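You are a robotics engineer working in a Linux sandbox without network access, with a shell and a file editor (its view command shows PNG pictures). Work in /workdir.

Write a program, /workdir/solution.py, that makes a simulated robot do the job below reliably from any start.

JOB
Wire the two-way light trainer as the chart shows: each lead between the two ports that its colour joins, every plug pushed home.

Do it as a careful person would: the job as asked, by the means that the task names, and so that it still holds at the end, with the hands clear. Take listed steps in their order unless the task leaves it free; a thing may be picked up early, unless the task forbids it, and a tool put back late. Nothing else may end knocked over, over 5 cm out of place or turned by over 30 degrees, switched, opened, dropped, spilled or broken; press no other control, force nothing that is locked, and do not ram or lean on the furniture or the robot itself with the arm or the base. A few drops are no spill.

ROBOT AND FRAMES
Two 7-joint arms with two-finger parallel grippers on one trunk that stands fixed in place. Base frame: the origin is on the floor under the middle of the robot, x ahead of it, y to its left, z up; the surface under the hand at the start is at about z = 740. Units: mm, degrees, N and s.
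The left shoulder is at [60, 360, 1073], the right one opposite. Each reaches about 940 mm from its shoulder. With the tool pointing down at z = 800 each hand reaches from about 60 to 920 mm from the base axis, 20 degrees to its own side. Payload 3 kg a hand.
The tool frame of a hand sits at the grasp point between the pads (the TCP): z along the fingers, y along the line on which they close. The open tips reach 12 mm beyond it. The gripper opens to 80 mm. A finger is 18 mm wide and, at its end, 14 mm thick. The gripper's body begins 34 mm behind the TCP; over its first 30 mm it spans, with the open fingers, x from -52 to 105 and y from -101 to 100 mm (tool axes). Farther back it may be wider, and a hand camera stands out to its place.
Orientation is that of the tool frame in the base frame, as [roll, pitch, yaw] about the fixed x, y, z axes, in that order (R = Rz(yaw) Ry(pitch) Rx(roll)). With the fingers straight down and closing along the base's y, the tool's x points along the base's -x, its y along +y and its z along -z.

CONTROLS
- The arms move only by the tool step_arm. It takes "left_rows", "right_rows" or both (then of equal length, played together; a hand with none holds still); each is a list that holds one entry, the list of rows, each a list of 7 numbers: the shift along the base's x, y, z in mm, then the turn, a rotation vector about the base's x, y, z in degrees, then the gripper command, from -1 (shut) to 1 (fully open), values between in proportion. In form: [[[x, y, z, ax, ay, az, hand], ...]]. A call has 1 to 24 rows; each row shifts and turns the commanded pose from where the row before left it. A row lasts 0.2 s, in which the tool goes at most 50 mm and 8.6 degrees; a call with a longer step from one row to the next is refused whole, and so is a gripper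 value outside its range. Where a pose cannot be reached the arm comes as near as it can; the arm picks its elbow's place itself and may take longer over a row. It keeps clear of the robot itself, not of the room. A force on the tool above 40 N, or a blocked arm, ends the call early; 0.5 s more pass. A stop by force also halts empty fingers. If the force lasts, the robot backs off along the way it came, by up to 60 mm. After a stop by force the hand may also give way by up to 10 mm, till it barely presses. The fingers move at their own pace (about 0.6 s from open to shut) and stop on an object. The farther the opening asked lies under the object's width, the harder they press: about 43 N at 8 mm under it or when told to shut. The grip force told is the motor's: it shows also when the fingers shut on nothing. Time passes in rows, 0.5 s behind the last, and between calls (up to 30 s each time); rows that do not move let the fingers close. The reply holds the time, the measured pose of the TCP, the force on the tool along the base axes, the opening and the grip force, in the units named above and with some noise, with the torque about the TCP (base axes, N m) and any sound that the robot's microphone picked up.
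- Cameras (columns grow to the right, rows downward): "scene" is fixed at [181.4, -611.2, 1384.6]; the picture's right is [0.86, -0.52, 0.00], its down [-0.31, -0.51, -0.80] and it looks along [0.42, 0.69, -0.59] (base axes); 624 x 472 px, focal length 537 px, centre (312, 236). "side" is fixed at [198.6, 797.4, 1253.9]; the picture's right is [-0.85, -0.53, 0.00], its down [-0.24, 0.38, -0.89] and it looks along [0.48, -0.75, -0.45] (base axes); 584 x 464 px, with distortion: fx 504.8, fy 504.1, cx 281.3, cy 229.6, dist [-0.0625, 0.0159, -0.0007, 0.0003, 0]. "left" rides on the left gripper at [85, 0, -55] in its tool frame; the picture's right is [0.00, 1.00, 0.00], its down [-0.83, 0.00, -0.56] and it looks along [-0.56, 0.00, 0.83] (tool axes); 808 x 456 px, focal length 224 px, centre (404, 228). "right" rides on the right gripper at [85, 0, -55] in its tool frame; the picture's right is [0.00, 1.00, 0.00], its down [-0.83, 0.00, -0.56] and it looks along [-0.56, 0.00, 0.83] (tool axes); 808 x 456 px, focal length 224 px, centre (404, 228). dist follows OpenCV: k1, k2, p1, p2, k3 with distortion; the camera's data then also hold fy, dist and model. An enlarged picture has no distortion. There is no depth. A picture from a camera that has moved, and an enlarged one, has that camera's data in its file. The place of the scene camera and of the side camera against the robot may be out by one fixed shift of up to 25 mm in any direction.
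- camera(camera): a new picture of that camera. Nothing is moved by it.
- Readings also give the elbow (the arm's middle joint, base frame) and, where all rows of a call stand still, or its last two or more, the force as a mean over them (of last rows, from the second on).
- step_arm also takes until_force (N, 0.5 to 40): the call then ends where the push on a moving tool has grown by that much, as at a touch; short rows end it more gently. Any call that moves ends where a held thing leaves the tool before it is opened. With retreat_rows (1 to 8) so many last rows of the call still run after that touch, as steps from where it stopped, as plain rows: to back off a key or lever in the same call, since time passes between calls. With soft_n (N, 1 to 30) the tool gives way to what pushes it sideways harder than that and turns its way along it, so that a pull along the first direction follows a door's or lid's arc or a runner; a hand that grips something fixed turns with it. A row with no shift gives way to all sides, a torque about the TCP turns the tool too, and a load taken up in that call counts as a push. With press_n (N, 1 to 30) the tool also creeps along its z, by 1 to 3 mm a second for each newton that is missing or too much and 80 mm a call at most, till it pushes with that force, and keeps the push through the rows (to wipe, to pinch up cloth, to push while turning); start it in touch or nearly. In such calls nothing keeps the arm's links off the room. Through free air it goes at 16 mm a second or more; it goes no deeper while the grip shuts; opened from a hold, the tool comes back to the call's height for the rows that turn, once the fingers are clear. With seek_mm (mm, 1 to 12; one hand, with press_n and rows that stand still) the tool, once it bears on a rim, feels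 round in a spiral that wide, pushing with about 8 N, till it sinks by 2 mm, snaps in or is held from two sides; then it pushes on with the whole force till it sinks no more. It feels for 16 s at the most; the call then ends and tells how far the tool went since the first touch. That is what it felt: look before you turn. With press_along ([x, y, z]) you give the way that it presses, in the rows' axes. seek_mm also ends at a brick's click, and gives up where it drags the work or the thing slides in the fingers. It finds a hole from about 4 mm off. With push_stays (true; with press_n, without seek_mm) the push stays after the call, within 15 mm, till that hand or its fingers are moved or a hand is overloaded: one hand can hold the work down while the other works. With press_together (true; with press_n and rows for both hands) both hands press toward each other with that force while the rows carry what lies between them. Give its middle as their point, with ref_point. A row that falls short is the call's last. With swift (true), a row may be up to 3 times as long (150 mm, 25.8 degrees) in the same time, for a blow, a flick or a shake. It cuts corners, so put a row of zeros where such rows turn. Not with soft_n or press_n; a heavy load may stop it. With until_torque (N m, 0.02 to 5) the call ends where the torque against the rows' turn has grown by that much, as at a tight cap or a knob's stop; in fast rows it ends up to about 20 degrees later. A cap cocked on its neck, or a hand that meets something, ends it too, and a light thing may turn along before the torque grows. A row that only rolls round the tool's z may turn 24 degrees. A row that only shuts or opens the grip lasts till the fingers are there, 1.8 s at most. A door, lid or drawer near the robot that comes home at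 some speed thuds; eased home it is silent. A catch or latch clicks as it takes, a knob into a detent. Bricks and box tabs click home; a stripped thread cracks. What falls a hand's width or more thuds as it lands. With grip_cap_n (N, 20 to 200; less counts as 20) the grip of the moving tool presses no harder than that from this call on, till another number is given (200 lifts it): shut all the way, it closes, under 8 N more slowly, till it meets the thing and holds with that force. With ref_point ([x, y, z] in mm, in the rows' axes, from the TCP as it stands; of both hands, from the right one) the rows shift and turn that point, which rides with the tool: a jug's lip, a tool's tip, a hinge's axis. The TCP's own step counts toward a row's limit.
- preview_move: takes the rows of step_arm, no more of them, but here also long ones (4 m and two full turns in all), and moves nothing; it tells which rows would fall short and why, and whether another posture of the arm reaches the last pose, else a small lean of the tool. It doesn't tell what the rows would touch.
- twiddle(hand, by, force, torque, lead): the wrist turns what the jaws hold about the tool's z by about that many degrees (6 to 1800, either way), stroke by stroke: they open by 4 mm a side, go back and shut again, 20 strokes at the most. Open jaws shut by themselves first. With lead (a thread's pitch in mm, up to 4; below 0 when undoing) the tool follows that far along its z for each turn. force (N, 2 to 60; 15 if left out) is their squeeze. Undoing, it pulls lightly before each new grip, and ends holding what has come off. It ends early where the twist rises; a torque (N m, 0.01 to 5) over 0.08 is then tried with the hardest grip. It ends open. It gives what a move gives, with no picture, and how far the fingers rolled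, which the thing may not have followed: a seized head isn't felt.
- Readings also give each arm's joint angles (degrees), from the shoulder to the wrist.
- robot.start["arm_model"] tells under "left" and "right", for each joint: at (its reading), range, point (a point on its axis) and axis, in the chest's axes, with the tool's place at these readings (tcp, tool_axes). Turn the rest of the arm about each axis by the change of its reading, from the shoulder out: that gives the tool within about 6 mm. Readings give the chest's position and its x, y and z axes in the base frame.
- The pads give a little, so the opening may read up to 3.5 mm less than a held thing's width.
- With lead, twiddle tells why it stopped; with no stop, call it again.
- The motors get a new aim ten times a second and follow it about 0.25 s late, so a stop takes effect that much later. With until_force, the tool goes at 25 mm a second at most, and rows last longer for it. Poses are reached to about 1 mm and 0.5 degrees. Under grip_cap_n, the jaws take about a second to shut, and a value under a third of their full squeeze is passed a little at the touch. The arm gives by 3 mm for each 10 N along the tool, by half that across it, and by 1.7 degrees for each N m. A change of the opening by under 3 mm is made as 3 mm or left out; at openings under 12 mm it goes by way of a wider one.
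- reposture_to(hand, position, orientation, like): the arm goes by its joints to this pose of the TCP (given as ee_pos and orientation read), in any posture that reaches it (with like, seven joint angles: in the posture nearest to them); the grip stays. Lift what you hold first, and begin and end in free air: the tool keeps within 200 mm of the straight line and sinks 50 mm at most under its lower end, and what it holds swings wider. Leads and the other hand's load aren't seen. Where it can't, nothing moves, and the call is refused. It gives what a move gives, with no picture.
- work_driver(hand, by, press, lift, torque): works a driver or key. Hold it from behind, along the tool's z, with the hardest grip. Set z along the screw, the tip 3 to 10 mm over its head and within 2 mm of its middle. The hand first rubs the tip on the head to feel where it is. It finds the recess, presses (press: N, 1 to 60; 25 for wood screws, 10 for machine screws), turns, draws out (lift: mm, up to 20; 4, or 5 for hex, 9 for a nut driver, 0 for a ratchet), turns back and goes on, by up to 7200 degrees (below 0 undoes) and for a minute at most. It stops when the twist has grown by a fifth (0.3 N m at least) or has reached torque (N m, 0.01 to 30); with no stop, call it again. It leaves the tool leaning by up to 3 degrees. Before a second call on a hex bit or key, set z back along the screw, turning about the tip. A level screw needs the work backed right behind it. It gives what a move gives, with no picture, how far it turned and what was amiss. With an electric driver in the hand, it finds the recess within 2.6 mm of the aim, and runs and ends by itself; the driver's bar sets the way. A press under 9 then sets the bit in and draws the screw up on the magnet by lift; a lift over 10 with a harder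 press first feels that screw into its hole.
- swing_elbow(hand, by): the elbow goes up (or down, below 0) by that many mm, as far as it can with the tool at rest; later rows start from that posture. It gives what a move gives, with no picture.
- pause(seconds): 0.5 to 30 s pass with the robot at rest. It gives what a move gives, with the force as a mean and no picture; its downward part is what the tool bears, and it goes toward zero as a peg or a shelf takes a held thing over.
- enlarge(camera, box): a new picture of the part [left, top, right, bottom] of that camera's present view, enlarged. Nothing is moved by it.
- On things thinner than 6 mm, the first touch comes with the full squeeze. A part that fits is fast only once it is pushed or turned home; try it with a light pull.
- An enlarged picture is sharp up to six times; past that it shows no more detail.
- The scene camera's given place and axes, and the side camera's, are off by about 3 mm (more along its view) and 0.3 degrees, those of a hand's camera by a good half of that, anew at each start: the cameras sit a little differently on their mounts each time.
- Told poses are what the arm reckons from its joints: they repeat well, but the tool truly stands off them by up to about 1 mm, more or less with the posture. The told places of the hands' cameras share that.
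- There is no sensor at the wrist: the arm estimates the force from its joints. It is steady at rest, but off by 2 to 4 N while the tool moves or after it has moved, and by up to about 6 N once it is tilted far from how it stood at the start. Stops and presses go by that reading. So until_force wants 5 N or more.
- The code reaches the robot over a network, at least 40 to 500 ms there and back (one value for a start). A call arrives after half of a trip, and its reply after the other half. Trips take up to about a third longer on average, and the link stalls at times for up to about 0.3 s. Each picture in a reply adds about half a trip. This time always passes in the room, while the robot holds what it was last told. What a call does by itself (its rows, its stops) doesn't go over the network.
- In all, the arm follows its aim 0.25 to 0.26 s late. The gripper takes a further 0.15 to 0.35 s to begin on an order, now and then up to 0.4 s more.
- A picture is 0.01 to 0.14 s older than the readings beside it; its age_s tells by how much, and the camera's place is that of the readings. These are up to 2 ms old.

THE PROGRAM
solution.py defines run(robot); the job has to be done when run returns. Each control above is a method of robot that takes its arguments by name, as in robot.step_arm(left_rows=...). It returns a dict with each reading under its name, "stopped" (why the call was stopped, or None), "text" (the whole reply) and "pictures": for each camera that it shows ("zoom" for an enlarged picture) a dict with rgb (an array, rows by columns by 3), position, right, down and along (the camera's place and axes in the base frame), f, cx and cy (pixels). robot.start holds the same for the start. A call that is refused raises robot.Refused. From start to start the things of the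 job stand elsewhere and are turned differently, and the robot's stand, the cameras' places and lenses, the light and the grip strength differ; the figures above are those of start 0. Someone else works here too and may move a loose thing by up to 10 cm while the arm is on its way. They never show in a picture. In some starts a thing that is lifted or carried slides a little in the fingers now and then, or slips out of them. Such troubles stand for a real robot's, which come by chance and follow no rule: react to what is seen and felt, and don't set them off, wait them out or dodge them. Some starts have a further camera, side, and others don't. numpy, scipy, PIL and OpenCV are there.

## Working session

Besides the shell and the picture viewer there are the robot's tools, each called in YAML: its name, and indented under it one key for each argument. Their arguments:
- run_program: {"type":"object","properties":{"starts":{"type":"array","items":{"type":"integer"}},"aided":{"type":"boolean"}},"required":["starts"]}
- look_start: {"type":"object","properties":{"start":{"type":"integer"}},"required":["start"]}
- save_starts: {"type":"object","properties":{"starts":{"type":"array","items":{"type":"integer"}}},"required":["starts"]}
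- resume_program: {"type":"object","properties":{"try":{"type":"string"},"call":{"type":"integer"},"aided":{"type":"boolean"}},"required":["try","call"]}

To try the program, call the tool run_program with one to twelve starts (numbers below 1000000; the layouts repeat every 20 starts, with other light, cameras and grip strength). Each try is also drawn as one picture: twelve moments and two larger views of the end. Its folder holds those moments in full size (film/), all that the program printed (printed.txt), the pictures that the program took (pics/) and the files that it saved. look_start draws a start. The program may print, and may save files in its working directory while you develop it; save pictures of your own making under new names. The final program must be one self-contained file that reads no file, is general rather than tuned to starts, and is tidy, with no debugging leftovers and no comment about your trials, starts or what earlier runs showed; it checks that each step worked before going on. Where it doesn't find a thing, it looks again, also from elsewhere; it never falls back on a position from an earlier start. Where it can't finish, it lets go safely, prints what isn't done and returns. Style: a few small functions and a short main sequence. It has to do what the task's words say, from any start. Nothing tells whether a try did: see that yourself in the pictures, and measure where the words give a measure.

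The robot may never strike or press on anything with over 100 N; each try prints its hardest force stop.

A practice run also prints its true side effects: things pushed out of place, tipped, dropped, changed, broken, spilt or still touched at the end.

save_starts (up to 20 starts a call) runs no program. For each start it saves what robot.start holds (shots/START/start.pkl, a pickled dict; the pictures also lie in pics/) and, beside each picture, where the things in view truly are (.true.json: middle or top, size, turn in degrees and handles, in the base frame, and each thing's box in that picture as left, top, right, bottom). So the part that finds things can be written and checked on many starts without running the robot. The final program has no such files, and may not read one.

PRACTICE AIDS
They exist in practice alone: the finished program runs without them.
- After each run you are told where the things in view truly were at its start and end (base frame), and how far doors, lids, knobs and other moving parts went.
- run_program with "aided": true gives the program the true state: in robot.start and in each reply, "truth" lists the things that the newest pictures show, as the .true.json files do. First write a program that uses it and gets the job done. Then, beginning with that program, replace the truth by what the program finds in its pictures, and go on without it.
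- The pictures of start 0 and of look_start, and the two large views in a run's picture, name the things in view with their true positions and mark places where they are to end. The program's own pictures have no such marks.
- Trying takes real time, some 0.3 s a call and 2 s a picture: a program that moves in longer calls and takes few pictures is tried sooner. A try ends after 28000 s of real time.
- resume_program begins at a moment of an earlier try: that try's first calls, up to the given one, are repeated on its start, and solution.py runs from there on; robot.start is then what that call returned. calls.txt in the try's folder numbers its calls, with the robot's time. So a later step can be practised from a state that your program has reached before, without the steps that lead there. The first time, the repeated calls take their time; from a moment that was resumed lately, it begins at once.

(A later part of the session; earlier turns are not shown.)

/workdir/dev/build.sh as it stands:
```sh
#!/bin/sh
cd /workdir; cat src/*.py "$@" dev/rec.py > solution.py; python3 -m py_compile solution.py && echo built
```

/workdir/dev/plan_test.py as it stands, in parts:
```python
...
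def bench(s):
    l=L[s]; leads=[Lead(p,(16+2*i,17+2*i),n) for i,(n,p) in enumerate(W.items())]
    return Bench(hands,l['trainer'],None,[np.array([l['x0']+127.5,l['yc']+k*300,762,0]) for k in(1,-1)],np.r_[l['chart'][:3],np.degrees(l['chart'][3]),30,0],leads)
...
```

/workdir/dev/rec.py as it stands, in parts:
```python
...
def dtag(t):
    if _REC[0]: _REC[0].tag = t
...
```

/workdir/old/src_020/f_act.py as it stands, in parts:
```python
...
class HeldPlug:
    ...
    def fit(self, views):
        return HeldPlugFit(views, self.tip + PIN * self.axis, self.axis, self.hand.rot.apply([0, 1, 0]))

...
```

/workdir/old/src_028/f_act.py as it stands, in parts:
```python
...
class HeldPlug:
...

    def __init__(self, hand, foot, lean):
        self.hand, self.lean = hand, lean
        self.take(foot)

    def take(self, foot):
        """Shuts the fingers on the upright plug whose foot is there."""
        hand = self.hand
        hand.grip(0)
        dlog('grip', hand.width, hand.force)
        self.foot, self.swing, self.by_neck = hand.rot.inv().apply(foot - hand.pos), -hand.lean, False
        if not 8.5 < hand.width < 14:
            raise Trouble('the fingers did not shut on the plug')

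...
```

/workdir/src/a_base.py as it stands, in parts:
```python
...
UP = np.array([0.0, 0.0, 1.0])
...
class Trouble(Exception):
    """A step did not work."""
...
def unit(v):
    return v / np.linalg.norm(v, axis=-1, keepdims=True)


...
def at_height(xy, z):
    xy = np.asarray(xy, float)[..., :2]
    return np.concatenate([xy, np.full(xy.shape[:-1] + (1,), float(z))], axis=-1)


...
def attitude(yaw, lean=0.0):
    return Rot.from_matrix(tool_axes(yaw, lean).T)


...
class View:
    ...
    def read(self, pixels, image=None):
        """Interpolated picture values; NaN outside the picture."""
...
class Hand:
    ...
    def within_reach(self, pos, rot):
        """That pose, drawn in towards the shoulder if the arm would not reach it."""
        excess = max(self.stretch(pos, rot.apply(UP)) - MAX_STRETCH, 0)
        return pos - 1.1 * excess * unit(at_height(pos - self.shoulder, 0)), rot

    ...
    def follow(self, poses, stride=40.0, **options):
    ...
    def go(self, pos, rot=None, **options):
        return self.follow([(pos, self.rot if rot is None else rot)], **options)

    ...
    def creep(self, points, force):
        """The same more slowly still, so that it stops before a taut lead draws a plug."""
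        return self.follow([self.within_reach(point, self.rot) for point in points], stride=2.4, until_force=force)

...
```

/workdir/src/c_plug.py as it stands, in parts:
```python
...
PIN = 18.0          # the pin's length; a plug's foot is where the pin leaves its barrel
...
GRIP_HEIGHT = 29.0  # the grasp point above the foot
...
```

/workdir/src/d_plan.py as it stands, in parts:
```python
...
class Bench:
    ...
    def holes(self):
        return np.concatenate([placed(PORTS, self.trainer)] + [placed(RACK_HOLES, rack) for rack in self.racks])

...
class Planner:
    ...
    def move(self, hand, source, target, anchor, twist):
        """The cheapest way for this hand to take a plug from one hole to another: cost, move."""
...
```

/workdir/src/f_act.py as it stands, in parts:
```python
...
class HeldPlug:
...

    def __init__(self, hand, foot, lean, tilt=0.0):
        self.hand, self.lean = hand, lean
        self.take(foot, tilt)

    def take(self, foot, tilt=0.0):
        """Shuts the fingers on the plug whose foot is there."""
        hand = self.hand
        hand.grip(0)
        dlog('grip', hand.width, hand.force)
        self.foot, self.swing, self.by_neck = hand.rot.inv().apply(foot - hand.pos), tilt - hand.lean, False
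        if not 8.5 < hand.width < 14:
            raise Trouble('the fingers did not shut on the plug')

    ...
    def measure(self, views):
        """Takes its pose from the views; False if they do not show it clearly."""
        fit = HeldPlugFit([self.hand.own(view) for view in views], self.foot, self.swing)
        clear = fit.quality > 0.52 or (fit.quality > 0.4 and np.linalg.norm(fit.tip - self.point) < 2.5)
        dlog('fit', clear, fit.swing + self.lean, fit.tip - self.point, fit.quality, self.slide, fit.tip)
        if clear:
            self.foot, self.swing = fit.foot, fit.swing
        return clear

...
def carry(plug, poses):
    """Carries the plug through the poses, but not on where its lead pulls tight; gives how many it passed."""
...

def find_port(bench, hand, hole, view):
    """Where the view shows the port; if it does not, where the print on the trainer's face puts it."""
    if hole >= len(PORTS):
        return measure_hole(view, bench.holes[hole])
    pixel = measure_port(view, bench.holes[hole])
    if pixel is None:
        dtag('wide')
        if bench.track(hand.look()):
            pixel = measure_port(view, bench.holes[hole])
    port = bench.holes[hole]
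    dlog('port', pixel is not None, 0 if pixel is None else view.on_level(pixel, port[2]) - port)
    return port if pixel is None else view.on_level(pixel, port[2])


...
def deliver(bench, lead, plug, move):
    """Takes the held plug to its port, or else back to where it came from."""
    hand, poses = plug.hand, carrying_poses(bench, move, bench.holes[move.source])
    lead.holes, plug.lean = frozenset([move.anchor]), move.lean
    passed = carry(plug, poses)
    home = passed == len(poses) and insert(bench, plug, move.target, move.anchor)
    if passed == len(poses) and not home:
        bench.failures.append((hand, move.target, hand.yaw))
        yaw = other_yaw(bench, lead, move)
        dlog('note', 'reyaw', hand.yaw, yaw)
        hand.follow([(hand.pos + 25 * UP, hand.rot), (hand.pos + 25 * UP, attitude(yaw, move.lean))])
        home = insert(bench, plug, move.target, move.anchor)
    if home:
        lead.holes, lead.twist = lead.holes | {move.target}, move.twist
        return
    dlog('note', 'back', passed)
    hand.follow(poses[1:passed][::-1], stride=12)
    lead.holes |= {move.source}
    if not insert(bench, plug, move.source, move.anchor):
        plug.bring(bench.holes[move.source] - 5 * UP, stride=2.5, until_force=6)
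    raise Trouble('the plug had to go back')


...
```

View /workdir/tmp/a.jpg

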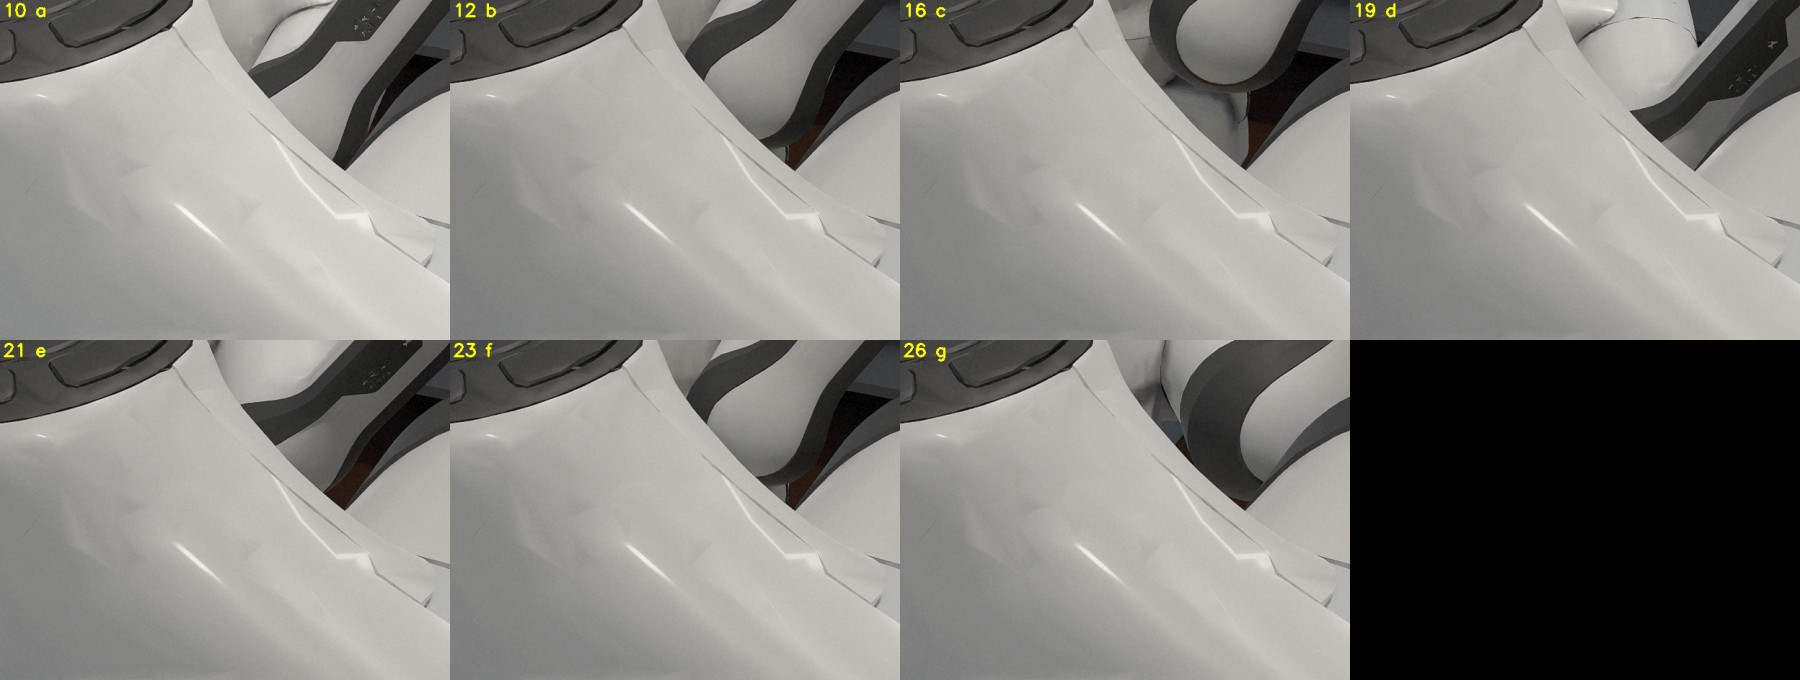

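```bash
cd /workdir && python3 - <<'E'
def sub(f,a,b,n=1):
    s=open(f).read(); assert s.count(a)==1,(f,a,s.count(a)); open(f,'w').write(s.replace(a,b))
f='src/f_act.py'
sub(f,'''    def __init__(self, hand, foot, lean, tilt=0.0):
        self.hand, self.lean = hand, lean
        self.take(foot, tilt)

    def take(self, foot, tilt=0.0):
''','''    def __init__(self, hand, foot, lean):
        self.hand, self.lean, self.unseen = hand, lean, 0
        self.take(foot)

    def take(self, foot):
''')
sub(f,"tilt - hand.lean, False","-hand.lean, False")
sub(f,'''        if clear:
            self.foot, self.swing = fit.foot, fit.swing
''','''        self.unseen = 0 if clear else self.unseen + 1
        if clear:
            self.foot, self.swing = fit.foot, fit.swing
        elif self.unseen > 5:
            raise Trouble('the plug is not seen between the fingers')
''')
sub(f,'''def find_port(''','''def shake_off(hand, start, anchor):
    """Tips the hand forward and draws it back, so that a lead which has caught on its front slides off."""
    low, rot = start + (GRIP_HEIGHT + PIN + 14) * UP, hand.rot
    away, span = unit(at_height(start - anchor, 0)), np.linalg.norm(start - anchor)
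    dtag('shake')
    hand.go(low, stride=10)
    if hand.follow([hand.within_reach(low + 10 * away, attitude(hand.yaw, 30))], stride=10, until_force=9):
        hand.creep([low + np.clip(180 - span, 10, 55) * away + 20 * UP], 7)
    hand.go(low, rot, stride=10)


def find_port(''')
sub(f,'''    passed = carry(plug, poses)
    home =''','''    passed = carry(plug, poses)
    if passed < len(poses):
        hand.follow(poses[1:passed][::-1], stride=12)
        shake_off(hand, *bench.holes[[move.source, move.anchor]])
        passed = carry(plug, poses)
    home =''')
E
dev/build.sh; cat dev/fake.py | head -30; python3 dev/fake.py
```

```text
built
# smoke test: names only
import sys,ast,builtins
t=ast.parse(open('/workdir/solution.py').read()); D=set(dir(builtins))
for n in ast.walk(t):
    if isinstance(n,(ast.FunctionDef,ast.ClassDef)): D.add(n.name)
    elif isinstance(n,ast.Name) and isinstance(n.ctx,ast.Store): D.add(n.id)
    elif isinstance(n,ast.arg): D.add(n.arg)
    elif isinstance(n,ast.alias): D.add((n.asname or n.name).split('.')[0])
    elif isinstance(n,ast.ExceptHandler) and n.name: D.add(n.name)
print('undefined',{n.id for n in ast.walk(t) if isinstance(n,ast.Name) and n.id not in D})
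A={n.attr for n in ast.walk(t) if isinstance(n,ast.Attribute) and isinstance(n.ctx,ast.Store)}|D
print('attrs',{n.attr for n in ast.walk(t) if isinstance(n,ast.Attribute) and isinstance(n.value,ast.Name) and n.value.id in('plug','hand','bench','lead','self','view','fit') and n.attr not in A})
U={n.id for n in ast.walk(t) if isinstance(n,ast.Name) and isinstance(n.ctx,ast.Load)}|{n.attr for n in ast.walk(t) if isinstance(n,ast.Attribute) and isinstance(n.ctx,ast.Load)}
print('unused',{n.name for n in ast.walk(t) if isinstance(n,(ast.FunctionDef,ast.ClassDef)) and n.name not in U and n.name[0]!='_'}|{x.id for n in t.body if isinstance(n,ast.Assign) for x in n.targets if isinstance(x,ast.Name) and x.id not in U})
undefined set()
attrs {'fun'}
unused set()
```

run_program:
  starts: [30,39,41,52,55,48,50,54,57,58,43,46]
  aided: true

```text
start 30: the program ran to its end; ended at 1289 s after 571 calls; force stops 0; side effects: none; picture: runs/041_start30/film.png
truly, at the start (base frame, mm): red lead middle [574.0, 304.0, 850.0]; red plug middle [574.0, 369.0, 773.0], turned -90.0 degrees; red plug middle [574.0, 239.0, 773.0], turned -90.0 degrees; green lead middle [659.0, 304.0, 850.0]; green plug middle [659.0, 369.0, 773.0], turned -90.0 degrees; green plug middle [659.0, 239.0, 773.0], turned -90.0 degrees; black lead middle [744.0, 304.0, 850.0]; black plug middle [744.0, 369.0, 773.0], turned -90.0 degrees; black plug middle [744.0, 239.0, 773.0], turned -90.0 degrees; brown lead middle [829.0, 304.0, 850.0]; brown plug middle [829.0, 369.0, 773.0], turned -90.0 degrees; brown plug middle [829.0, 239.0, 773.0], turned -90.0 degrees; blue lead middle [574.0, -296.0, 850.0]; blue plug middle [574.0, -231.0, 773.0], turned -90.0 degrees; blue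 plug middle [574.0, -361.0, 773.0], turned -90.0 degrees; orange lead middle [659.0, -296.0, 850.0]
truly, at the end (base frame, mm): red lead middle [652.0, 78.0, 843.0]; red plug middle [645.0, 113.0, 791.0], turned 53.0 degrees; red plug middle [640.0, 41.0, 791.0], turned 44.0 degrees; green lead middle [778.0, 78.0, 848.0]; green plug middle [754.0, 89.0, 791.0], turned 152.0 degrees; green plug middle [748.0, 13.0, 791.0], turned -72.0 degrees; black lead middle [660.0, -57.0, 823.0]; black plug middle [743.0, -62.0, 791.0], turned -68.0 degrees; black plug middle [633.0, -55.0, 791.0], turned -136.0 degrees; brown lead middle [696.0, 181.0, 852.0]; brown plug middle [759.0, 161.0, 791.0], turned 54.0 degrees; brown plug middle [648.0, 153.0, 791.0], turned 155.0 degrees; blue lead middle [759.0, 93.0, 841.0]; blue plug middle [751.0, 49.0, 791.0], turned -47.0 degrees; blue plug middle [756.0, 125.0, 791.0], turned 21.0 degrees; orange lead middle [640.0, -47.0, 849.0]
Done: every lead is in its ports.

start 39: the program ran to its end; ended at 1392 s after 591 calls; force stops 0; side effects: none; picture: runs/041_start39/film.png
truly, at the start (base frame, mm): red lead middle [524.0, 204.0, 850.0]; red plug middle [524.0, 269.0, 773.0], turned -90.0 degrees; red plug middle [524.0, 139.0, 773.0], turned -90.0 degrees; green lead middle [609.0, 204.0, 850.0]; green plug middle [609.0, 269.0, 773.0], turned -90.0 degrees; green plug middle [609.0, 139.0, 773.0], turned -90.0 degrees; black lead middle [694.0, 204.0, 850.0]; black plug middle [694.0, 269.0, 773.0], turned -90.0 degrees; black plug middle [694.0, 139.0, 773.0], turned -90.0 degrees; brown lead middle [779.0, 204.0, 850.0]; brown plug middle [779.0, 269.0, 773.0], turned -90.0 degrees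; brown plug middle [779.0, 139.0, 773.0], turned -90.0 degrees; blue lead middle [524.0, -396.0, 850.0]; blue plug middle [524.0, -331.0, 773.0], turned -90.0 degrees; blue plug middle [524.0, -461.0, 773.0], turned -90.0 degrees; orange lead middle [609.0, -396.0, 850.0]
truly, at the end (base frame, mm): red lead middle [530.0, -31.0, 850.0]; red plug middle [516.0, 4.0, 791.0], turned 48.0 degrees; red plug middle [523.0, -68.0, 791.0], turned -119.0 degrees; green lead middle [632.0, -14.0, 834.0]; green plug middle [628.0, -3.0, 791.0], turned 148.0 degrees; green plug middle [634.0, -78.0, 791.0], turned -10.0 degrees; black lead middle [581.0, -174.0, 846.0]; black plug middle [531.0, -163.0, 791.0], turned 134.0 degrees; black plug middle [640.0, -154.0, 791.0], turned -113.0 degrees; brown lead middle [584.0, 81.0, 848.0]; brown plug middle [621.0, 69.0, 791.0], turned -31.0 degrees; brown plug middle [513.0, 44.0, 791.0], turned -122.0 degrees; blue lead middle [623.0, 8.0, 840.0]; blue plug middle [624.0, 33.0, 791.0], turned -103.0 degrees; blue plug middle [631.0, -42.0, 791.0], turned -162.0 degrees; orange lead middle [518.0, -170.0, 850.0]
Done: every lead is in its ports.

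start 41: the program ran to its end; ended at 1395 s after 650 calls; force stops 0; side effects: none; picture: runs/041_start41/film.png
truly, at the start (base frame, mm): red lead middle [424.0, 154.0, 850.0]; red plug middle [424.0, 219.0, 773.0], turned -90.0 degrees; red plug middle [424.0, 89.0, 773.0], turned -90.0 degrees; green lead middle [509.0, 154.0, 850.0]; green plug middle [509.0, 219.0, 773.0], turned -90.0 degrees; green plug middle [509.0, 89.0, 773.0], turned -90.0 degrees; black lead middle [594.0, 154.0, 850.0]; black plug middle [594.0, 219.0, 773.0], turned -90.0 degrees; black plug middle [594.0, 89.0, 773.0], turned -90.0 degrees; brown lead middle [679.0, 154.0, 850.0]; brown plug middle [679.0, 219.0, 773.0], turned -90.0 degrees; brown plug middle [679.0, 89.0, 773.0], turned -90.0 degrees; blue lead middle [424.0, -446.0, 850.0]; blue plug middle [424.0, -381.0, 773.0], turned -90.0 degrees; blue plug middle [424.0, -511.0, 773.0], turned -90.0 degrees; orange lead middle [509.0, -446.0, 850.0]
truly, at the end (base frame, mm): red lead middle [386.0, -51.0, 842.0]; red plug middle [429.0, -29.0, 791.0], turned 77.0 degrees; red plug middle [421.0, -100.0, 791.0], turned -112.0 degrees; green lead middle [497.0, -83.0, 828.0]; green plug middle [537.0, -57.0, 791.0], turned 127.0 degrees; green plug middle [528.0, -133.0, 791.0], turned -81.0 degrees; black lead middle [489.0, -179.0, 825.0]; black plug middle [410.0, -195.0, 791.0], turned 91.0 degrees; black plug middle [519.0, -208.0, 791.0], turned -101.0 degrees; brown lead middle [508.0, 39.0, 848.0]; brown plug middle [545.0, 14.0, 791.0], turned 8.0 degrees; brown plug middle [434.0, 11.0, 791.0], turned -152.0 degrees; blue lead middle [528.0, -90.0, 836.0]; blue plug middle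 [532.0, -97.0, 791.0], turned -110.0 degrees; blue plug middle [541.0, -21.0, 791.0], turned -103.0 degrees; orange lead middle [422.0, -222.0, 847.0]
Done: every lead is in its ports.

start 52: the program ran to its end; ended at 1391 s after 573 calls; force stops 0; side effects: none; picture: runs/041_start52/film.png
truly, at the start (base frame, mm): red lead middle [624.0, 254.0, 850.0]; red plug middle [624.0, 319.0, 773.0], turned -90.0 degrees; red plug middle [624.0, 189.0, 773.0], turned -90.0 degrees; green lead middle [709.0, 254.0, 850.0]; green plug middle [709.0, 319.0, 773.0], turned -90.0 degrees; green plug middle [709.0, 189.0, 773.0], turned -90.0 degrees; black lead middle [794.0, 254.0, 850.0]; black plug middle [794.0, 319.0, 773.0], turned -90.0 degrees; black plug middle [794.0, 189.0, 773.0], turned -90.0 degrees; brown lead middle [879.0, 254.0, 850.0]; brown plug middle [879.0, 319.0, 773.0], turned -90.0 degrees; brown plug middle [879.0, 189.0, 773.0], turned -90.0 degrees; blue lead middle [624.0, -346.0, 850.0]; blue plug middle [624.0, -281.0, 773.0], turned -90.0 degrees; blue plug middle [624.0, -411.0, 773.0], turned -90.0 degrees; orange lead middle [709.0, -346.0, 850.0]
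truly, at the end (base frame, mm): red lead middle [684.0, -4.0, 849.0]; red plug middle [682.0, 35.0, 791.0], turned 66.0 degrees; red plug middle [676.0, -36.0, 791.0], turned 141.0 degrees; green lead middle [792.0, -31.0, 852.0]; green plug middle [784.0, -65.0, 791.0], turned 115.0 degrees; green plug middle [790.0, 11.0, 791.0], turned -42.0 degrees; black lead middle [725.0, -120.0, 824.0]; black plug middle [779.0, -140.0, 791.0], turned -57.0 degrees; black plug middle [669.0, -132.0, 791.0], turned -88.0 degrees; brown lead middle [759.0, 83.0, 849.0]; brown plug middle [796.0, 83.0, 791.0], turned -11.0 degrees; brown plug middle [685.0, 75.0, 791.0], turned -145.0 degrees; blue lead middle [814.0, 2.0, 843.0]; blue plug middle [787.0, -29.0, 791.0], turned -102.0 degrees; blue plug middle [793.0, 47.0, 791.0], turned 27.0 degrees; orange lead middle [671.0, -118.0, 846.0]
Done: every lead is in its ports.

start 55: the program ran to its end; ended at 1258 s after 571 calls; force stops 0; side effects: none; picture: runs/041_start55/film.png
truly, at the start (base frame, mm): red lead middle [574.0, 254.0, 850.0]; red plug middle [574.0, 319.0, 773.0], turned -90.0 degrees; red plug middle [574.0, 189.0, 773.0], turned -90.0 degrees; green lead middle [659.0, 254.0, 850.0]; green plug middle [659.0, 319.0, 773.0], turned -90.0 degrees; green plug middle [659.0, 189.0, 773.0], turned -90.0 degrees; black lead middle [744.0, 254.0, 850.0]; black plug middle [744.0, 319.0, 773.0], turned -90.0 degrees; black plug middle [744.0, 189.0, 773.0], turned -90.0 degrees; brown lead middle [829.0, 254.0, 850.0]; brown plug middle [829.0, 319.0, 773.0], turned -90.0 degrees; brown plug middle [829.0, 189.0, 773.0], turned -90.0 degrees; blue lead middle [574.0, -346.0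, 850.0]; blue plug middle [574.0, -281.0, 773.0], turned -90.0 degrees; blue plug middle [574.0, -411.0, 773.0], turned -90.0 degrees; orange lead middle [659.0, -346.0, 850.0]
truly, at the end (base frame, mm): red lead middle [641.0, -6.0, 845.0]; red plug middle [639.0, 27.0, 791.0], turned 68.0 degrees; red plug middle [648.0, -44.0, 791.0], turned 76.0 degrees; green lead middle [717.0, -12.0, 844.0]; green plug middle [760.0, -51.0, 791.0], turned 161.0 degrees; green plug middle [750.0, 25.0, 791.0], turned -29.0 degrees; black lead middle [688.0, -125.0, 840.0]; black plug middle [769.0, -126.0, 791.0], turned -63.0 degrees; black plug middle [660.0, -140.0, 791.0], turned -77.0 degrees; brown lead middle [691.0, 113.0, 846.0]; brown plug middle [741.0, 96.0, 791.0], turned 13.0 degrees; brown plug middle [634.0, 67.0, 791.0], turned 162.0 degrees; blue lead middle [762.0, 38.0, 830.0]; blue plug middle [755.0, -15.0, 791.0], turned -94.0 degrees; blue plug middle [746.0, 61.0, 791.0], turned 5.0 degrees; orange lead middle [651.0, -147.0, 856.0]
Done: every lead is in its ports.

start 48: the program ran to its end; ended at 1265 s after 553 calls; force stops 0; side effects: none; picture: runs/041_start48/film.png
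truly, at the start (base frame, mm): red lead middle [574.0, 304.0, 850.0]; red plug middle [574.0, 369.0, 773.0], turned -90.0 degrees; red plug middle [574.0, 239.0, 773.0], turned -90.0 degrees; green lead middle [659.0, 304.0, 850.0]; green plug middle [659.0, 369.0, 773.0], turned -90.0 degrees; green plug middle [659.0, 239.0, 773.0], turned -90.0 degrees; black lead middle [744.0, 304.0, 850.0]; black plug middle [744.0, 369.0, 773.0], turned -90.0 degrees; black plug middle [744.0, 239.0, 773.0], turned -90.0 degrees; brown lead middle [829.0, 304.0, 850.0]; brown plug middle [829.0, 369.0, 773.0], turned -90.0 degrees; brown plug middle [829.0, 239.0, 773.0], turned -90.0 degrees; blue lead middle [574.0, -296.0, 850.0]; blue plug middle [574.0, -231.0, 773.0], turned -90.0 degrees; blue plug middle [574.0, -361.0, 773.0], turned -90.0 degrees; orange lead middle [659.0, -296.0, 850.0]
truly, at the end (base frame, mm): red lead middle [655.0, 85.0, 852.0]; red plug middle [658.0, 114.0, 791.0], turned 78.0 degrees; red plug middle [647.0, 43.0, 791.0], turned 152.0 degrees; green lead middle [781.0, 79.0, 840.0]; green plug middle [765.0, 81.0, 791.0], turned 175.0 degrees; green plug middle [753.0, 6.0, 791.0], turned -51.0 degrees; black lead middle [665.0, -63.0, 822.0]; black plug middle [741.0, -69.0, 791.0], turned -74.0 degrees; black plug middle [633.0, -52.0, 791.0], turned -120.0 degrees; brown lead middle [716.0, 181.0, 850.0]; brown plug middle [776.0, 152.0, 791.0], turned 39.0 degrees; brown plug middle [665.0, 153.0, 791.0], turned 142.0 degrees; blue lead middle [759.0, 75.0, 847.0]; blue plug middle [758.0, 42.0, 791.0], turned -55.0 degrees; blue plug middle [770.0, 117.0, 791.0], turned -51.0 degrees; orange lead middle [651.0, -45.0, 843.0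]
Done: every lead is in its ports.

start 50: the program ran to its end; ended at 1480 s after 538 calls; force stops 0; side effects: none; picture: runs/041_start50/film.png
truly, at the start (base frame, mm): red lead middle [574.0, 304.0, 850.0]; red plug middle [574.0, 369.0, 773.0], turned -90.0 degrees; red plug middle [574.0, 239.0, 773.0], turned -90.0 degrees; green lead middle [659.0, 304.0, 850.0]; green plug middle [659.0, 369.0, 773.0], turned -90.0 degrees; green plug middle [659.0, 239.0, 773.0], turned -90.0 degrees; black lead middle [744.0, 304.0, 850.0]; black plug middle [744.0, 369.0, 773.0], turned -90.0 degrees; black plug middle [744.0, 239.0, 773.0], turned -90.0 degrees; brown lead middle [829.0, 304.0, 850.0]; brown plug middle [829.0, 369.0, 773.0], turned -90.0 degrees; brown plug middle [829.0, 239.0, 773.0], turned -90.0 degrees; blue lead middle [574.0, -296.0, 850.0]; blue plug middle [574.0, -231.0, 773.0], turned -90.0 degrees; blue plug middle [574.0, -361.0, 773.0], turned -90.0 degrees; orange lead middle [659.0, -296.0, 850.0]
truly, at the end (base frame, mm): red lead middle [634.0, 80.0, 851.0]; red plug middle [645.0, 113.0, 791.0], turned 67.0 degrees; red plug middle [640.0, 41.0, 791.0], turned 53.0 degrees; green lead middle [772.0, 82.0, 825.0]; green plug middle [754.0, 89.0, 791.0], turned 135.0 degrees; green plug middle [748.0, 13.0, 791.0], turned -68.0 degrees; black lead middle [664.0, -58.0, 823.0]; black plug middle [743.0, -62.0, 791.0], turned -69.0 degrees; black plug middle [633.0, -55.0, 791.0], turned -99.0 degrees; brown lead middle [695.0, 184.0, 850.0]; brown plug middle [759.0, 161.0, 791.0], turned 52.0 degrees; brown plug middle [648.0, 153.0, 791.0], turned 154.0 degrees; blue lead middle [766.0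, 89.0, 839.0]; blue plug middle [751.0, 49.0, 791.0], turned -28.0 degrees; blue plug middle [756.0, 125.0, 791.0], turned 33.0 degrees; orange lead middle [630.0, -39.0, 844.0]
Done: every lead is in its ports.

start 54: the program ran to its end; ended at 1299 s after 539 calls; force stops 0; side effects: none; picture: runs/041_start54/film.png
truly, at the start (base frame, mm): red lead middle [574.0, 254.0, 850.0]; red plug middle [574.0, 319.0, 773.0], turned -90.0 degrees; red plug middle [574.0, 189.0, 773.0], turned -90.0 degrees; green lead middle [659.0, 254.0, 850.0]; green plug middle [659.0, 319.0, 773.0], turned -90.0 degrees; green plug middle [659.0, 189.0, 773.0], turned -90.0 degrees; black lead middle [744.0, 254.0, 850.0]; black plug middle [744.0, 319.0, 773.0], turned -90.0 degrees; black plug middle [744.0, 189.0, 773.0], turned -90.0 degrees; brown lead middle [829.0, 254.0, 850.0]; brown plug middle [829.0, 319.0, 773.0], turned -90.0 degrees; brown plug middle [829.0, 189.0, 773.0], turned -90.0 degrees; blue lead middle [574.0, -346.0, 850.0]; blue plug middle [574.0, -281.0, 773.0], turned -90.0 degrees; blue plug middle [574.0, -411.0, 773.0], turned -90.0 degrees; orange lead middle [659.0, -346.0, 850.0]
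truly, at the end (base frame, mm): red lead middle [622.0, 2.0, 847.0]; red plug middle [617.0, 42.0, 791.0], turned 53.0 degrees; red plug middle [622.0, -29.0, 791.0], turned 88.0 degrees; green lead middle [762.0, 10.0, 828.0]; green plug middle [728.0, 34.0, 791.0], turned 130.0 degrees; green plug middle [733.0, -42.0, 791.0], turned -58.0 degrees; black lead middle [661.0, -128.0, 846.0]; black plug middle [738.0, -117.0, 791.0], turned -60.0 degrees; black plug middle [628.0, -125.0, 791.0], turned -130.0 degrees; brown lead middle [676.0, 125.0, 847.0]; brown plug middle [722.0, 106.0, 791.0], turned 12.0 degrees; brown plug middle [614.0, 82.0, 791.0], turned 159.0 degrees; blue lead middle [737.0, 40.0, 819.0]; blue plug middle [730.0, -6.0, 791.0], turned -67.0 degrees; blue plug middle [725.0, 70.0, 791.0], turned 20.0 degrees; orange lead middle [632.0, -132.0, 854.0]
Done: every lead is in its ports.

start 57: the program ran to its end; ended at 1472 s after 568 calls; force stops 0; side effects: none; picture: runs/041_start57/film.png
truly, at the start (base frame, mm): red lead middle [474.0, 154.0, 850.0]; red plug middle [474.0, 219.0, 773.0], turned -90.0 degrees; red plug middle [474.0, 89.0, 773.0], turned -90.0 degrees; green lead middle [559.0, 154.0, 850.0]; green plug middle [559.0, 219.0, 773.0], turned -90.0 degrees; green plug middle [559.0, 89.0, 773.0], turned -90.0 degrees; black lead middle [644.0, 154.0, 850.0]; black plug middle [644.0, 219.0, 773.0], turned -90.0 degrees; black plug middle [644.0, 89.0, 773.0], turned -90.0 degrees; brown lead middle [729.0, 154.0, 850.0]; brown plug middle [729.0, 219.0, 773.0], turned -90.0 degrees; brown plug middle [729.0, 89.0, 773.0], turned -90.0 degrees; blue lead middle [474.0, -446.0, 850.0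]; blue plug middle [474.0, -381.0, 773.0], turned -90.0 degrees; blue plug middle [474.0, -511.0, 773.0], turned -90.0 degrees; orange lead middle [559.0, -446.0, 850.0]
truly, at the end (base frame, mm): red lead middle [471.0, -68.0, 845.0]; red plug middle [490.0, -37.0, 791.0], turned 43.0 degrees; red plug middle [491.0, -109.0, 791.0], turned 44.0 degrees; green lead middle [593.0, -88.0, 847.0]; green plug middle [600.0, -52.0, 791.0], turned 126.0 degrees; green plug middle [601.0, -128.0, 791.0], turned 5.0 degrees; black lead middle [548.0, -231.0, 817.0]; black plug middle [492.0, -205.0, 791.0], turned 115.0 degrees; black plug middle [602.0, -204.0, 791.0], turned -87.0 degrees; brown lead middle [535.0, 29.0, 853.0]; brown plug middle [599.0, 20.0, 791.0], turned -7.0 degrees; brown plug middle [490.0, 3.0, 791.0], turned 173.0 degrees; blue lead middle [585.0, -41.0, 823.0]; blue plug middle [600.0, -16.0, 791.0], turned 98.0 degrees; blue plug middle [601.0, -92.0, 791.0], turned -164.0 degrees; orange lead middle [479.0, -229.0, 849.0]
Done: every lead is in its ports.

start 58: the program ran to its end; ended at 1372 s after 627 calls; force stops 0; side effects: none; picture: runs/041_start58/film.png
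truly, at the start (base frame, mm): red lead middle [474.0, 204.0, 850.0]; red plug middle [474.0, 269.0, 773.0], turned -90.0 degrees; red plug middle [474.0, 139.0, 773.0], turned -90.0 degrees; green lead middle [559.0, 204.0, 850.0]; green plug middle [559.0, 269.0, 773.0], turned -90.0 degrees; green plug middle [559.0, 139.0, 773.0], turned -90.0 degrees; black lead middle [644.0, 204.0, 850.0]; black plug middle [644.0, 269.0, 773.0], turned -90.0 degrees; black plug middle [644.0, 139.0, 773.0], turned -90.0 degrees; brown lead middle [729.0, 204.0, 850.0]; brown plug middle [729.0, 269.0, 773.0], turned -90.0 degrees; brown plug middle [729.0, 139.0, 773.0], turned -90.0 degrees; blue lead middle [474.0, -396.0, 850.0]; blue plug middle [474.0, -331.0, 773.0], turned -90.0 degrees; blue plug middle [474.0, -461.0, 773.0], turned -90.0 degrees; orange lead middle [559.0, -396.0, 850.0]
truly, at the end (base frame, mm): red lead middle [477.0, -31.0, 849.0]; red plug middle [510.0, -11.0, 791.0], turned 65.0 degrees; red plug middle [508.0, -83.0, 791.0], turned -122.0 degrees; green lead middle [635.0, -48.0, 856.0]; green plug middle [619.0, -30.0, 792.0], turned 140.0 degrees; green plug middle [617.0, -107.0, 791.0], turned -71.0 degrees; black lead middle [549.0, -150.0, 831.0]; black plug middle [614.0, -182.0, 791.0], turned -125.0 degrees; black plug middle [505.0, -179.0, 791.0], turned -129.0 degrees; brown lead middle [582.0, 58.0, 854.0]; brown plug middle [622.0, 42.0, 791.0], turned -2.0 degrees; brown plug middle [511.0, 29.0, 791.0], turned -157.0 degrees; blue lead middle [636.0, -27.0, 839.0]; blue plug middle [618.0, -70.0, 791.0], turned -107.0 degrees; blue plug middle [621.0, 6.0, 791.0], turned 11.0 degrees; orange lead middle [522.0, -181.0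, 848.0]
Done: every lead is in its ports.

start 43: the program ran to its end; ended at 1319 s after 577 calls; force stops 0; side effects: none; picture: runs/041_start43/film.png
truly, at the start (base frame, mm): red lead middle [574.0, 254.0, 850.0]; red plug middle [574.0, 319.0, 773.0], turned -90.0 degrees; red plug middle [574.0, 189.0, 773.0], turned -90.0 degrees; green lead middle [659.0, 254.0, 850.0]; green plug middle [659.0, 319.0, 773.0], turned -90.0 degrees; green plug middle [659.0, 189.0, 773.0], turned -90.0 degrees; black lead middle [744.0, 254.0, 850.0]; black plug middle [744.0, 319.0, 773.0], turned -90.0 degrees; black plug middle [744.0, 189.0, 773.0], turned -90.0 degrees; brown lead middle [829.0, 254.0, 850.0]; brown plug middle [829.0, 319.0, 773.0], turned -90.0 degrees; brown plug middle [829.0, 189.0, 773.0], turned -90.0 degrees; blue lead middle [574.0, -346.0, 850.0]; blue plug middle [574.0, -281.0, 773.0], turned -90.0 degrees; blue plug middle [574.0, -411.0, 773.0], turned -90.0 degrees; orange lead middle [659.0, -346.0, 850.0]
truly, at the end (base frame, mm): red lead middle [618.0, 4.0, 845.0]; red plug middle [616.0, 44.0, 791.0], turned 63.0 degrees; red plug middle [610.0, -28.0, 791.0], turned 54.0 degrees; green lead middle [742.0, 1.0, 854.0]; green plug middle [724.0, 20.0, 791.0], turned 130.0 degrees; green plug middle [719.0, -56.0, 791.0], turned -73.0 degrees; black lead middle [637.0, -126.0, 846.0]; black plug middle [713.0, -132.0, 791.0], turned -50.0 degrees; black plug middle [603.0, -124.0, 791.0], turned -134.0 degrees; brown lead middle [682.0, 123.0, 846.0]; brown plug middle [730.0, 92.0, 791.0], turned 59.0 degrees; brown plug middle [619.0, 84.0, 791.0], turned 174.0 degrees; blue lead middle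 [744.0, 14.0, 838.0]; blue plug middle [721.0, -20.0, 791.0], turned -107.0 degrees; blue plug middle [727.0, 56.0, 791.0], turned 7.0 degrees; orange lead middle [619.0, -134.0, 851.0]
Done: every lead is in its ports.

start 46: the program ran to its end; ended at 1387 s after 625 calls; force stops 0; side effects: none; picture: runs/041_start46/film.png
truly, at the start (base frame, mm): red lead middle [574.0, 354.0, 850.0]; red plug middle [574.0, 419.0, 773.0], turned -90.0 degrees; red plug middle [574.0, 289.0, 773.0], turned -90.0 degrees; green lead middle [659.0, 354.0, 850.0]; green plug middle [659.0, 419.0, 773.0], turned -90.0 degrees; green plug middle [659.0, 289.0, 773.0], turned -90.0 degrees; black lead middle [744.0, 354.0, 850.0]; black plug middle [744.0, 419.0, 773.0], turned -90.0 degrees; black plug middle [744.0, 289.0, 773.0], turned -90.0 degrees; brown lead middle [829.0, 354.0, 850.0]; brown plug middle [829.0, 419.0, 773.0], turned -90.0 degrees; brown plug middle [829.0, 289.0, 773.0], turned -90.0 degrees; blue lead middle [574.0, -246.0, 850.0]; blue plug middle [574.0, -181.0, 773.0], turned -90.0 degrees; blue plug middle [574.0, -311.0, 773.0], turned -90.0 degrees; orange lead middle [659.0, -246.0, 850.0]
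truly, at the end (base frame, mm): red lead middle [587.0, 92.0, 862.0]; red plug middle [576.0, 133.0, 791.0], turned 71.0 degrees; red plug middle [574.0, 61.0, 791.0], turned -130.0 degrees; green lead middle [688.0, 102.0, 833.0]; green plug middle [686.0, 114.0, 791.0], turned 151.0 degrees; green plug middle [684.0, 38.0, 791.0], turned -84.0 degrees; black lead middle [635.0, -10.0, 837.0]; black plug middle [572.0, -35.0, 791.0], turned 100.0 degrees; black plug middle [682.0, -38.0, 791.0], turned 101.0 degrees; brown lead middle [634.0, 194.0, 856.0]; brown plug middle [688.0, 186.0, 791.0], turned 0.0 degrees; brown plug middle [578.0, 173.0, 791.0], turned 117.0 degrees; blue lead middle [673.0, 84.0, 832.0]; blue plug middle [685.0, 74.0, 791.0], turned -97.0 degrees; blue plug middle [687.0, 150.0, 791.0], turned 0.0 degrees; orange lead middle [590.0, -47.0, 854.0]
UPSTAIRS L1 - DOWNSTAIRS L1: the fingers did not shut on the plug
Done: every lead is in its ports.
```

```bash
cd /workdir; mkdir -p old/src_041 && cp src/*.py old/src_041/; python3 dev/summ.py 041 | cut -c1-420; cat dev/seated.py; python3 dev/seated.py 041
```

```text
== 041_start30 18 moves, wiggled 1 t=1284.5
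  272 yel r r>D2 [97,-44,4,-128,-115,80] f(-27°,27mm,q0.42!) p18/-0.s
  302 brn l r>SL [-98,41,4,137,0,40] f(2°,6mm,q0.59) p11/7.6x p12/7.2x p12/7.0x p19/-0.s
  417 ora r r>DC [99,-47,4,-164,0,40] f(6°,5mm,q0.71) MISS-4.0 f(9°,2mm,q0.71) p18/-0.s
  455 ora r r>MO [135,-73,4,-201,-193,80] p18/-0.s caught@481[-11,28,11] caught@485[-1,-3,46] caught@489[21,6,25] caught@493[-16,-8,49] caught@497[13,-45,54]
  audit@570 [] [] views 4
== 041_start39 19 moves, wiggled 0 t=1388.7
  326 pur r r>UC [90,16,4,-156,0,40] str f(-10°,5mm,q0.53) f(-13°,1mm,q0.63) UPRIGHT0 f(17°,6mm,q0.67) UPRIGHT1 p19/-0.s
  410 ora r r>DC [77,-42,4,-143,0,40] p18/-0.s caught@434[-22,20,2]
  audit@590 [] [] views 4
== 041_start41 19 moves, wiggled 1 t=1391.0
  50 red r r>MI [-54,111,4,173,180,80] str f(20°,15mm,q0.74) MISS-0.6 f(21°,2mm,q0.69) MISS0.8 UPRIGHT6 p22/0.0s
  271 grn r r>LE [-48,125,4,165,157,80] str MISS0.6 p19/0.0s
  340 yel r r>UC [86,-11,4,-123,0,40] stand[-2.6, -3.4]q0.64T p19/0.0s
  368 yel r r>D2 [146,-61,24,-172,-138,40] stand[0.0, -5.2]q0.67T f(13°,14mm,q0.67) port4 MISS-2.6 f(13°,0mm,q0.68) port4 UPRIGHT-0 port4 <405 regrip 14.52 7.00> p21/-0.s
  471 brn l r>FI [-146,37,4,155,126,80] f(6°,5mm,q0.55) MISS-2.5 p21/-0.s
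  510 pur r r>UC [96,37,4,-142,0,40] str stand[-3.6, -3.0]q0.67T p20/-0.s
  539 pur r r>LL [97,218,4,133,146,80] f(-24°,15mm,q0.49!) p21/-0.s
  569 ora r r>DC [105,-54,4,-138,0,40] f(2°,3mm,q0.50!) p20/2.8x p21/1.2x p21/1.8x p22/1.4x p23/1.8x p24/1.2x p29/-s
  audit@649 [] [] views 3
== 041_start43 18 moves, wiggled 0 t=1315.5
  184 yel r r>D2 [93,-37,4,-141,-152,80] f(6°,5mm,q0.69) MISS-3.9 f(8°,1mm,q0.70) <214 regrip 7.33 6.89> p18/-0.s
  434 ora r r>DC [82,-52,4,-144,0,40] f(19°,14mm,q0.73) MISS-2.8 f(18°,1mm,q0.65) UPRIGHT2 <473 regrip 9.07 7.05> p17/-0.s
  audit@576 [] [] views 3
== 041_start46 19 moves, wiggled 1 t=1383.8
  103 grn l r>LE [-94,66,4,169,179,80] f(8°,7mm,q0.66) MISS-3.5 f(8°,1mm,q0.67) <131 regrip 8.72 7.30> p16/2.0x p16/2.4x p16/1.8x p17/2.4x p21/-s
  178 blk l r>SL [-82,41,4,152,0,40] f(47°,26mm,q0.65) UPRIGHT31 <207 regrip 11.28 9.53> grip0.0 <217 trouble the fingers did not shut on the plug> <229 stands [0.2 0.6 0. ] 0.77 True True>
  229 blk l r>FO [-93,57,4,152,0,40] <242 hangs 0.63 [ -22.28  -37.33 -193.37] 18.93 132.08> <246 hangs 0.66 [ -42.39   18.98 -199.02] 20.04 133.39> <249 aimed [ -28.37   21.75 -187.55] 25.04> <255 stands [-0.6  0.   0. ] 0.76 True True> p19/-s
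  384 pur r r>UC [91,13,4,-137,0,40] f(-12°,2mm,q0.71) MISS-3.6 port2 MISS-2.4 f(7°,4mm,q0.69) p17/-0.s
  481 ora r r>MO [200,-68,4,-233,-198,80] f(10°,10mm,q0.72) p20/0.0s
  audit@624 [] [] views 3
== 041_start48 18 moves, wiggled 0 t=1260.5
  132 blu l D1>SN [33,-130,4,-136,11,80] p18/-0.s caught@157[17,18,34]
  463 ora r r>DC [87,-58,4,-162,0,40] p18/0.0s caught@489[-15,25,10]
  495 ora r r>MO [147,-61,4,-207,-207,80] p18/-0.s caught@522[-14,22,10] caught@526[-0,-2,43] caught@530[22,12,10] caught@534[-18,-9,44] caught@538[21,-40,40]
  audit@552 [] [] views 2
== 041_start50 18 moves, wiggled 0 t=1473.7
  271 yel r r>D2 [97,-44,4,-128,-116,80] p19/-0.s caught@295[-29,26,17]
  433 ora r r>MO [135,-73,4,-200,-193,80] p18/-0.s caught@458[-11,28,6] caught@462[0,0,42] caught@466[18,6,25] caught@470[-17,-8,51]
  audit@537 [] [] views 3
== 041_start52 19 moves, wiggled 0 t=1386.2
  381 ora r r>DC [83,-54,4,-150,0,40] p18/-0.s caught@404[-21,22,2]
  410 ora r r>MO [166,-80,4,-215,-183,80] p18/-0.s caught@438[-7,30,12] caught@442[0,-0,44] caught@446[23,4,12] caught@450[-19,-4,49]
  audit@572 [] [] views 2
== 041_start54 18 moves, wiggled 1 t=1294.8
  162 yel r r>U2 [95,-52,4,-146,0,40] port2 p14/5.0x p15/3.8x p19/0.2s
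  498 brn l r>FI [-100,42,4,156,169,80] p18/-0.s follow0.2 follow0.2
  audit@538 [] [] views 6
== 041_start55 19 moves, wiggled 0 t=1254.7
  278 yel r r>U2 [71,-53,-4,-155,0,40] f(-9°,4mm,q0.58) f(-1°,3mm,q0.51!) p19/-0.s
  audit@570 [] [] views 3
== 041_start57 19 moves, wiggled 0 t=1468.0
  165 blu r DC>LN [86,173,4,98,-67,80] port4 MISS-0.0 port4 p20/-0.s
  255 blu l MI>SN [22,-110,4,-98,-132,80] MISS0.4 f(5°,5mm,q0.67) p18/0.0s
  291 yel r r>U2 [86,16,4,-138,0,40] stand[1.6, 3.8]q0.66T p19/-0.s
  319 yel r r>D2 [157,-42,4,-131,-63,40] stand[-3.0, 5.6]q0.66T p19/-0.s
  344 pur r r>UC [96,12,4,-157,0,40] str stand[1.4, 4.8]q0.67T p18/-0.s
  371 pur r r>LL [85,215,4,159,188,80] stand[-0.4, 4.0]q0.65T p18/0.2s
  397 ora r r>DC [82,-46,4,-146,0,40] p18/-0.s caught@420[-18,19,3]
  audit@567 [] [] views 3
== 041_start58 19 moves, wiggled 0 t=1368.6
  134 blu r D1>SN [49,-60,4,-136,-28,80] p18/0.0s caught@161[-18,28,-0] caught@165[-0,2,11] caught@169[10,8,7] caught@173[-9,-4,13] caught@177[-5,-5,13] caught@181[-19,26,1] caught@184[-19,32,1] caught@188[-1,2,14] caught@192[11,9,9] caught@196[6,6,11] caught@200[14,-16,19] caught@205[-23,35,-1] caught@209[-20,30,9] caught@213[1,-3,26] caught@217[13,6,22] caught@221[-10,-7,23]
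  608 grn r LE>LE [171,171,4] <611 over [ 0.48 -0.22 15.49] [1.5 2.8 0.9]> <613 thumb [0.08 2.18 3.29] [-1.4  0.5  5.3]>
  audit@608 [4] [] views 9
  audit@626 [] [] views 3
# truth z of plugs at the first audit picture / at the end
import sys; sys.path.insert(0,'/workdir/dev')
from off import *
for run in [os.path.basename(d) for a in sys.argv[1:] for d in sorted(glob.glob(f'/workdir/runs/{a}*'),key=lambda d:int(d.split('start')[1]))]:
    C=calls(run); idx=[i for i,c in enumerate(C) if c[3]=='audit' and c[2].get('truth')]
    if not idx: print(run,'none'); continue
    for i in (idx[0],idx[-1]):
        T=C[i][2]['truth']
        print(run,i,' '.join(f"{x['name'][:3]}{x['centre'][2]-791:.1f}" for x in T if x['name'].endswith('plug')))
041_start30 562 red0.0 red0.0 gre0.0 gre0.0 bla0.0 bla0.0 bro0.0 bro0.0 blu0.0 blu0.0
041_start30 571 red0.0 red0.0 gre0.0 gre0.0 bla0.0 bla0.0 bro0.0 bro0.0 blu0.0 blu0.0
041_start39 582 red0.0 red0.0 gre0.0 gre0.0 bla0.0 bla0.0 bro0.0 bro0.0 blu0.0 blu0.0
041_start39 591 red0.0 red0.0 gre0.0 gre0.0 bla0.0 bla0.0 bro0.0 bro0.0 blu0.0 blu0.0
041_start41 643 red0.0 red0.0 gre0.0 gre0.0 bla0.0 bla0.0 bro0.0 bro0.0 blu0.0 blu0.0
041_start41 650 red0.0 red0.0 gre0.0 gre0.0 bla0.0 bla0.0 bro0.0 bro0.0 blu0.0 blu0.0
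041_start43 570 red0.0 red0.0 gre0.0 gre0.0 bla0.0 bla0.0 bro0.0 bro0.0 blu0.0 blu0.0
041_start43 577 red0.0 red0.0 gre0.0 gre0.0 bla0.0 bla0.0 bro0.0 bro0.0 blu0.0 blu0.0
041_start46 618 red0.0 red0.0 gre0.0 gre0.0 bla0.0 bla0.0 bro0.0 bro0.0 blu0.0 blu0.0
041_start46 625 red0.0 red0.0 gre0.0 gre0.0 bla0.0 bla0.0 bro0.0 bro0.0 blu0.0 blu0.0
041_start48 548 red0.0 red0.0 gre0.0 gre0.0 bla0.0 bla0.0 bro0.0 bro0.0 blu0.0 blu0.0
041_start48 553 red0.0 red0.0 gre0.0 gre0.0 bla0.0 bla0.0 bro0.0 bro0.0 blu0.0 blu0.0
041_start50 531 red0.0 red0.0 gre0.0 gre0.0 bla0.0 bla0.0 bro0.0 bro0.0 blu0.0 blu0.0
041_start50 538 red0.0 red0.0 gre0.0 gre0.0 bla0.0 bla0.0 bro0.0 bro0.0 blu0.0 blu0.0
041_start52 568 red0.0 red0.0 gre0.0 gre0.0 bla0.0 bla0.0 bro0.0 bro0.0 blu0.0 blu0.0
041_start52 573 red0.0 red0.0 gre0.0 gre0.0 bla0.0 bla0.0 bro0.0 bro0.0 blu0.0 blu0.0
041_start54 526 red0.0 red0.0 gre0.0 gre0.0 bla0.0 bla0.0 bro0.0 bro0.0 blu0.0 blu0.0
041_start54 539 red0.0 red0.0 gre0.0 gre0.0 bla0.0 bla0.0 bro0.0 bro0.0 blu0.0 blu0.0
041_start55 564 red0.0 red0.0 gre0.0 gre0.0 bla0.0 bla0.0 bro0.0 bro0.0 blu0.0 blu0.0
041_start55 571 red0.0 red0.0 gre0.0 gre0.0 bla0.0 bla0.0 bro0.0 bro0.0 blu0.0 blu0.0
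041_start57 561 red0.0 red0.0 gre0.0 gre0.0 bla0.0 bla0.0 bro0.0 bro0.0 blu0.0 blu0.0
041_start57 568 red0.0 red0.0 gre0.0 gre0.0 bla0.0 bla0.0 bro0.0 bro0.0 blu0.0 blu0.0
041_start58 590 red0.0 red0.0 gre1.0 gre2.0 bla0.0 bla0.0 bro0.0 bro0.0 blu0.0 blu0.0
041_start58 627 red0.0 red0.0 gre1.0 gre0.0 bla0.0 bla0.0 bro0.0 bro0.0 blu0.0 blu0.0
```

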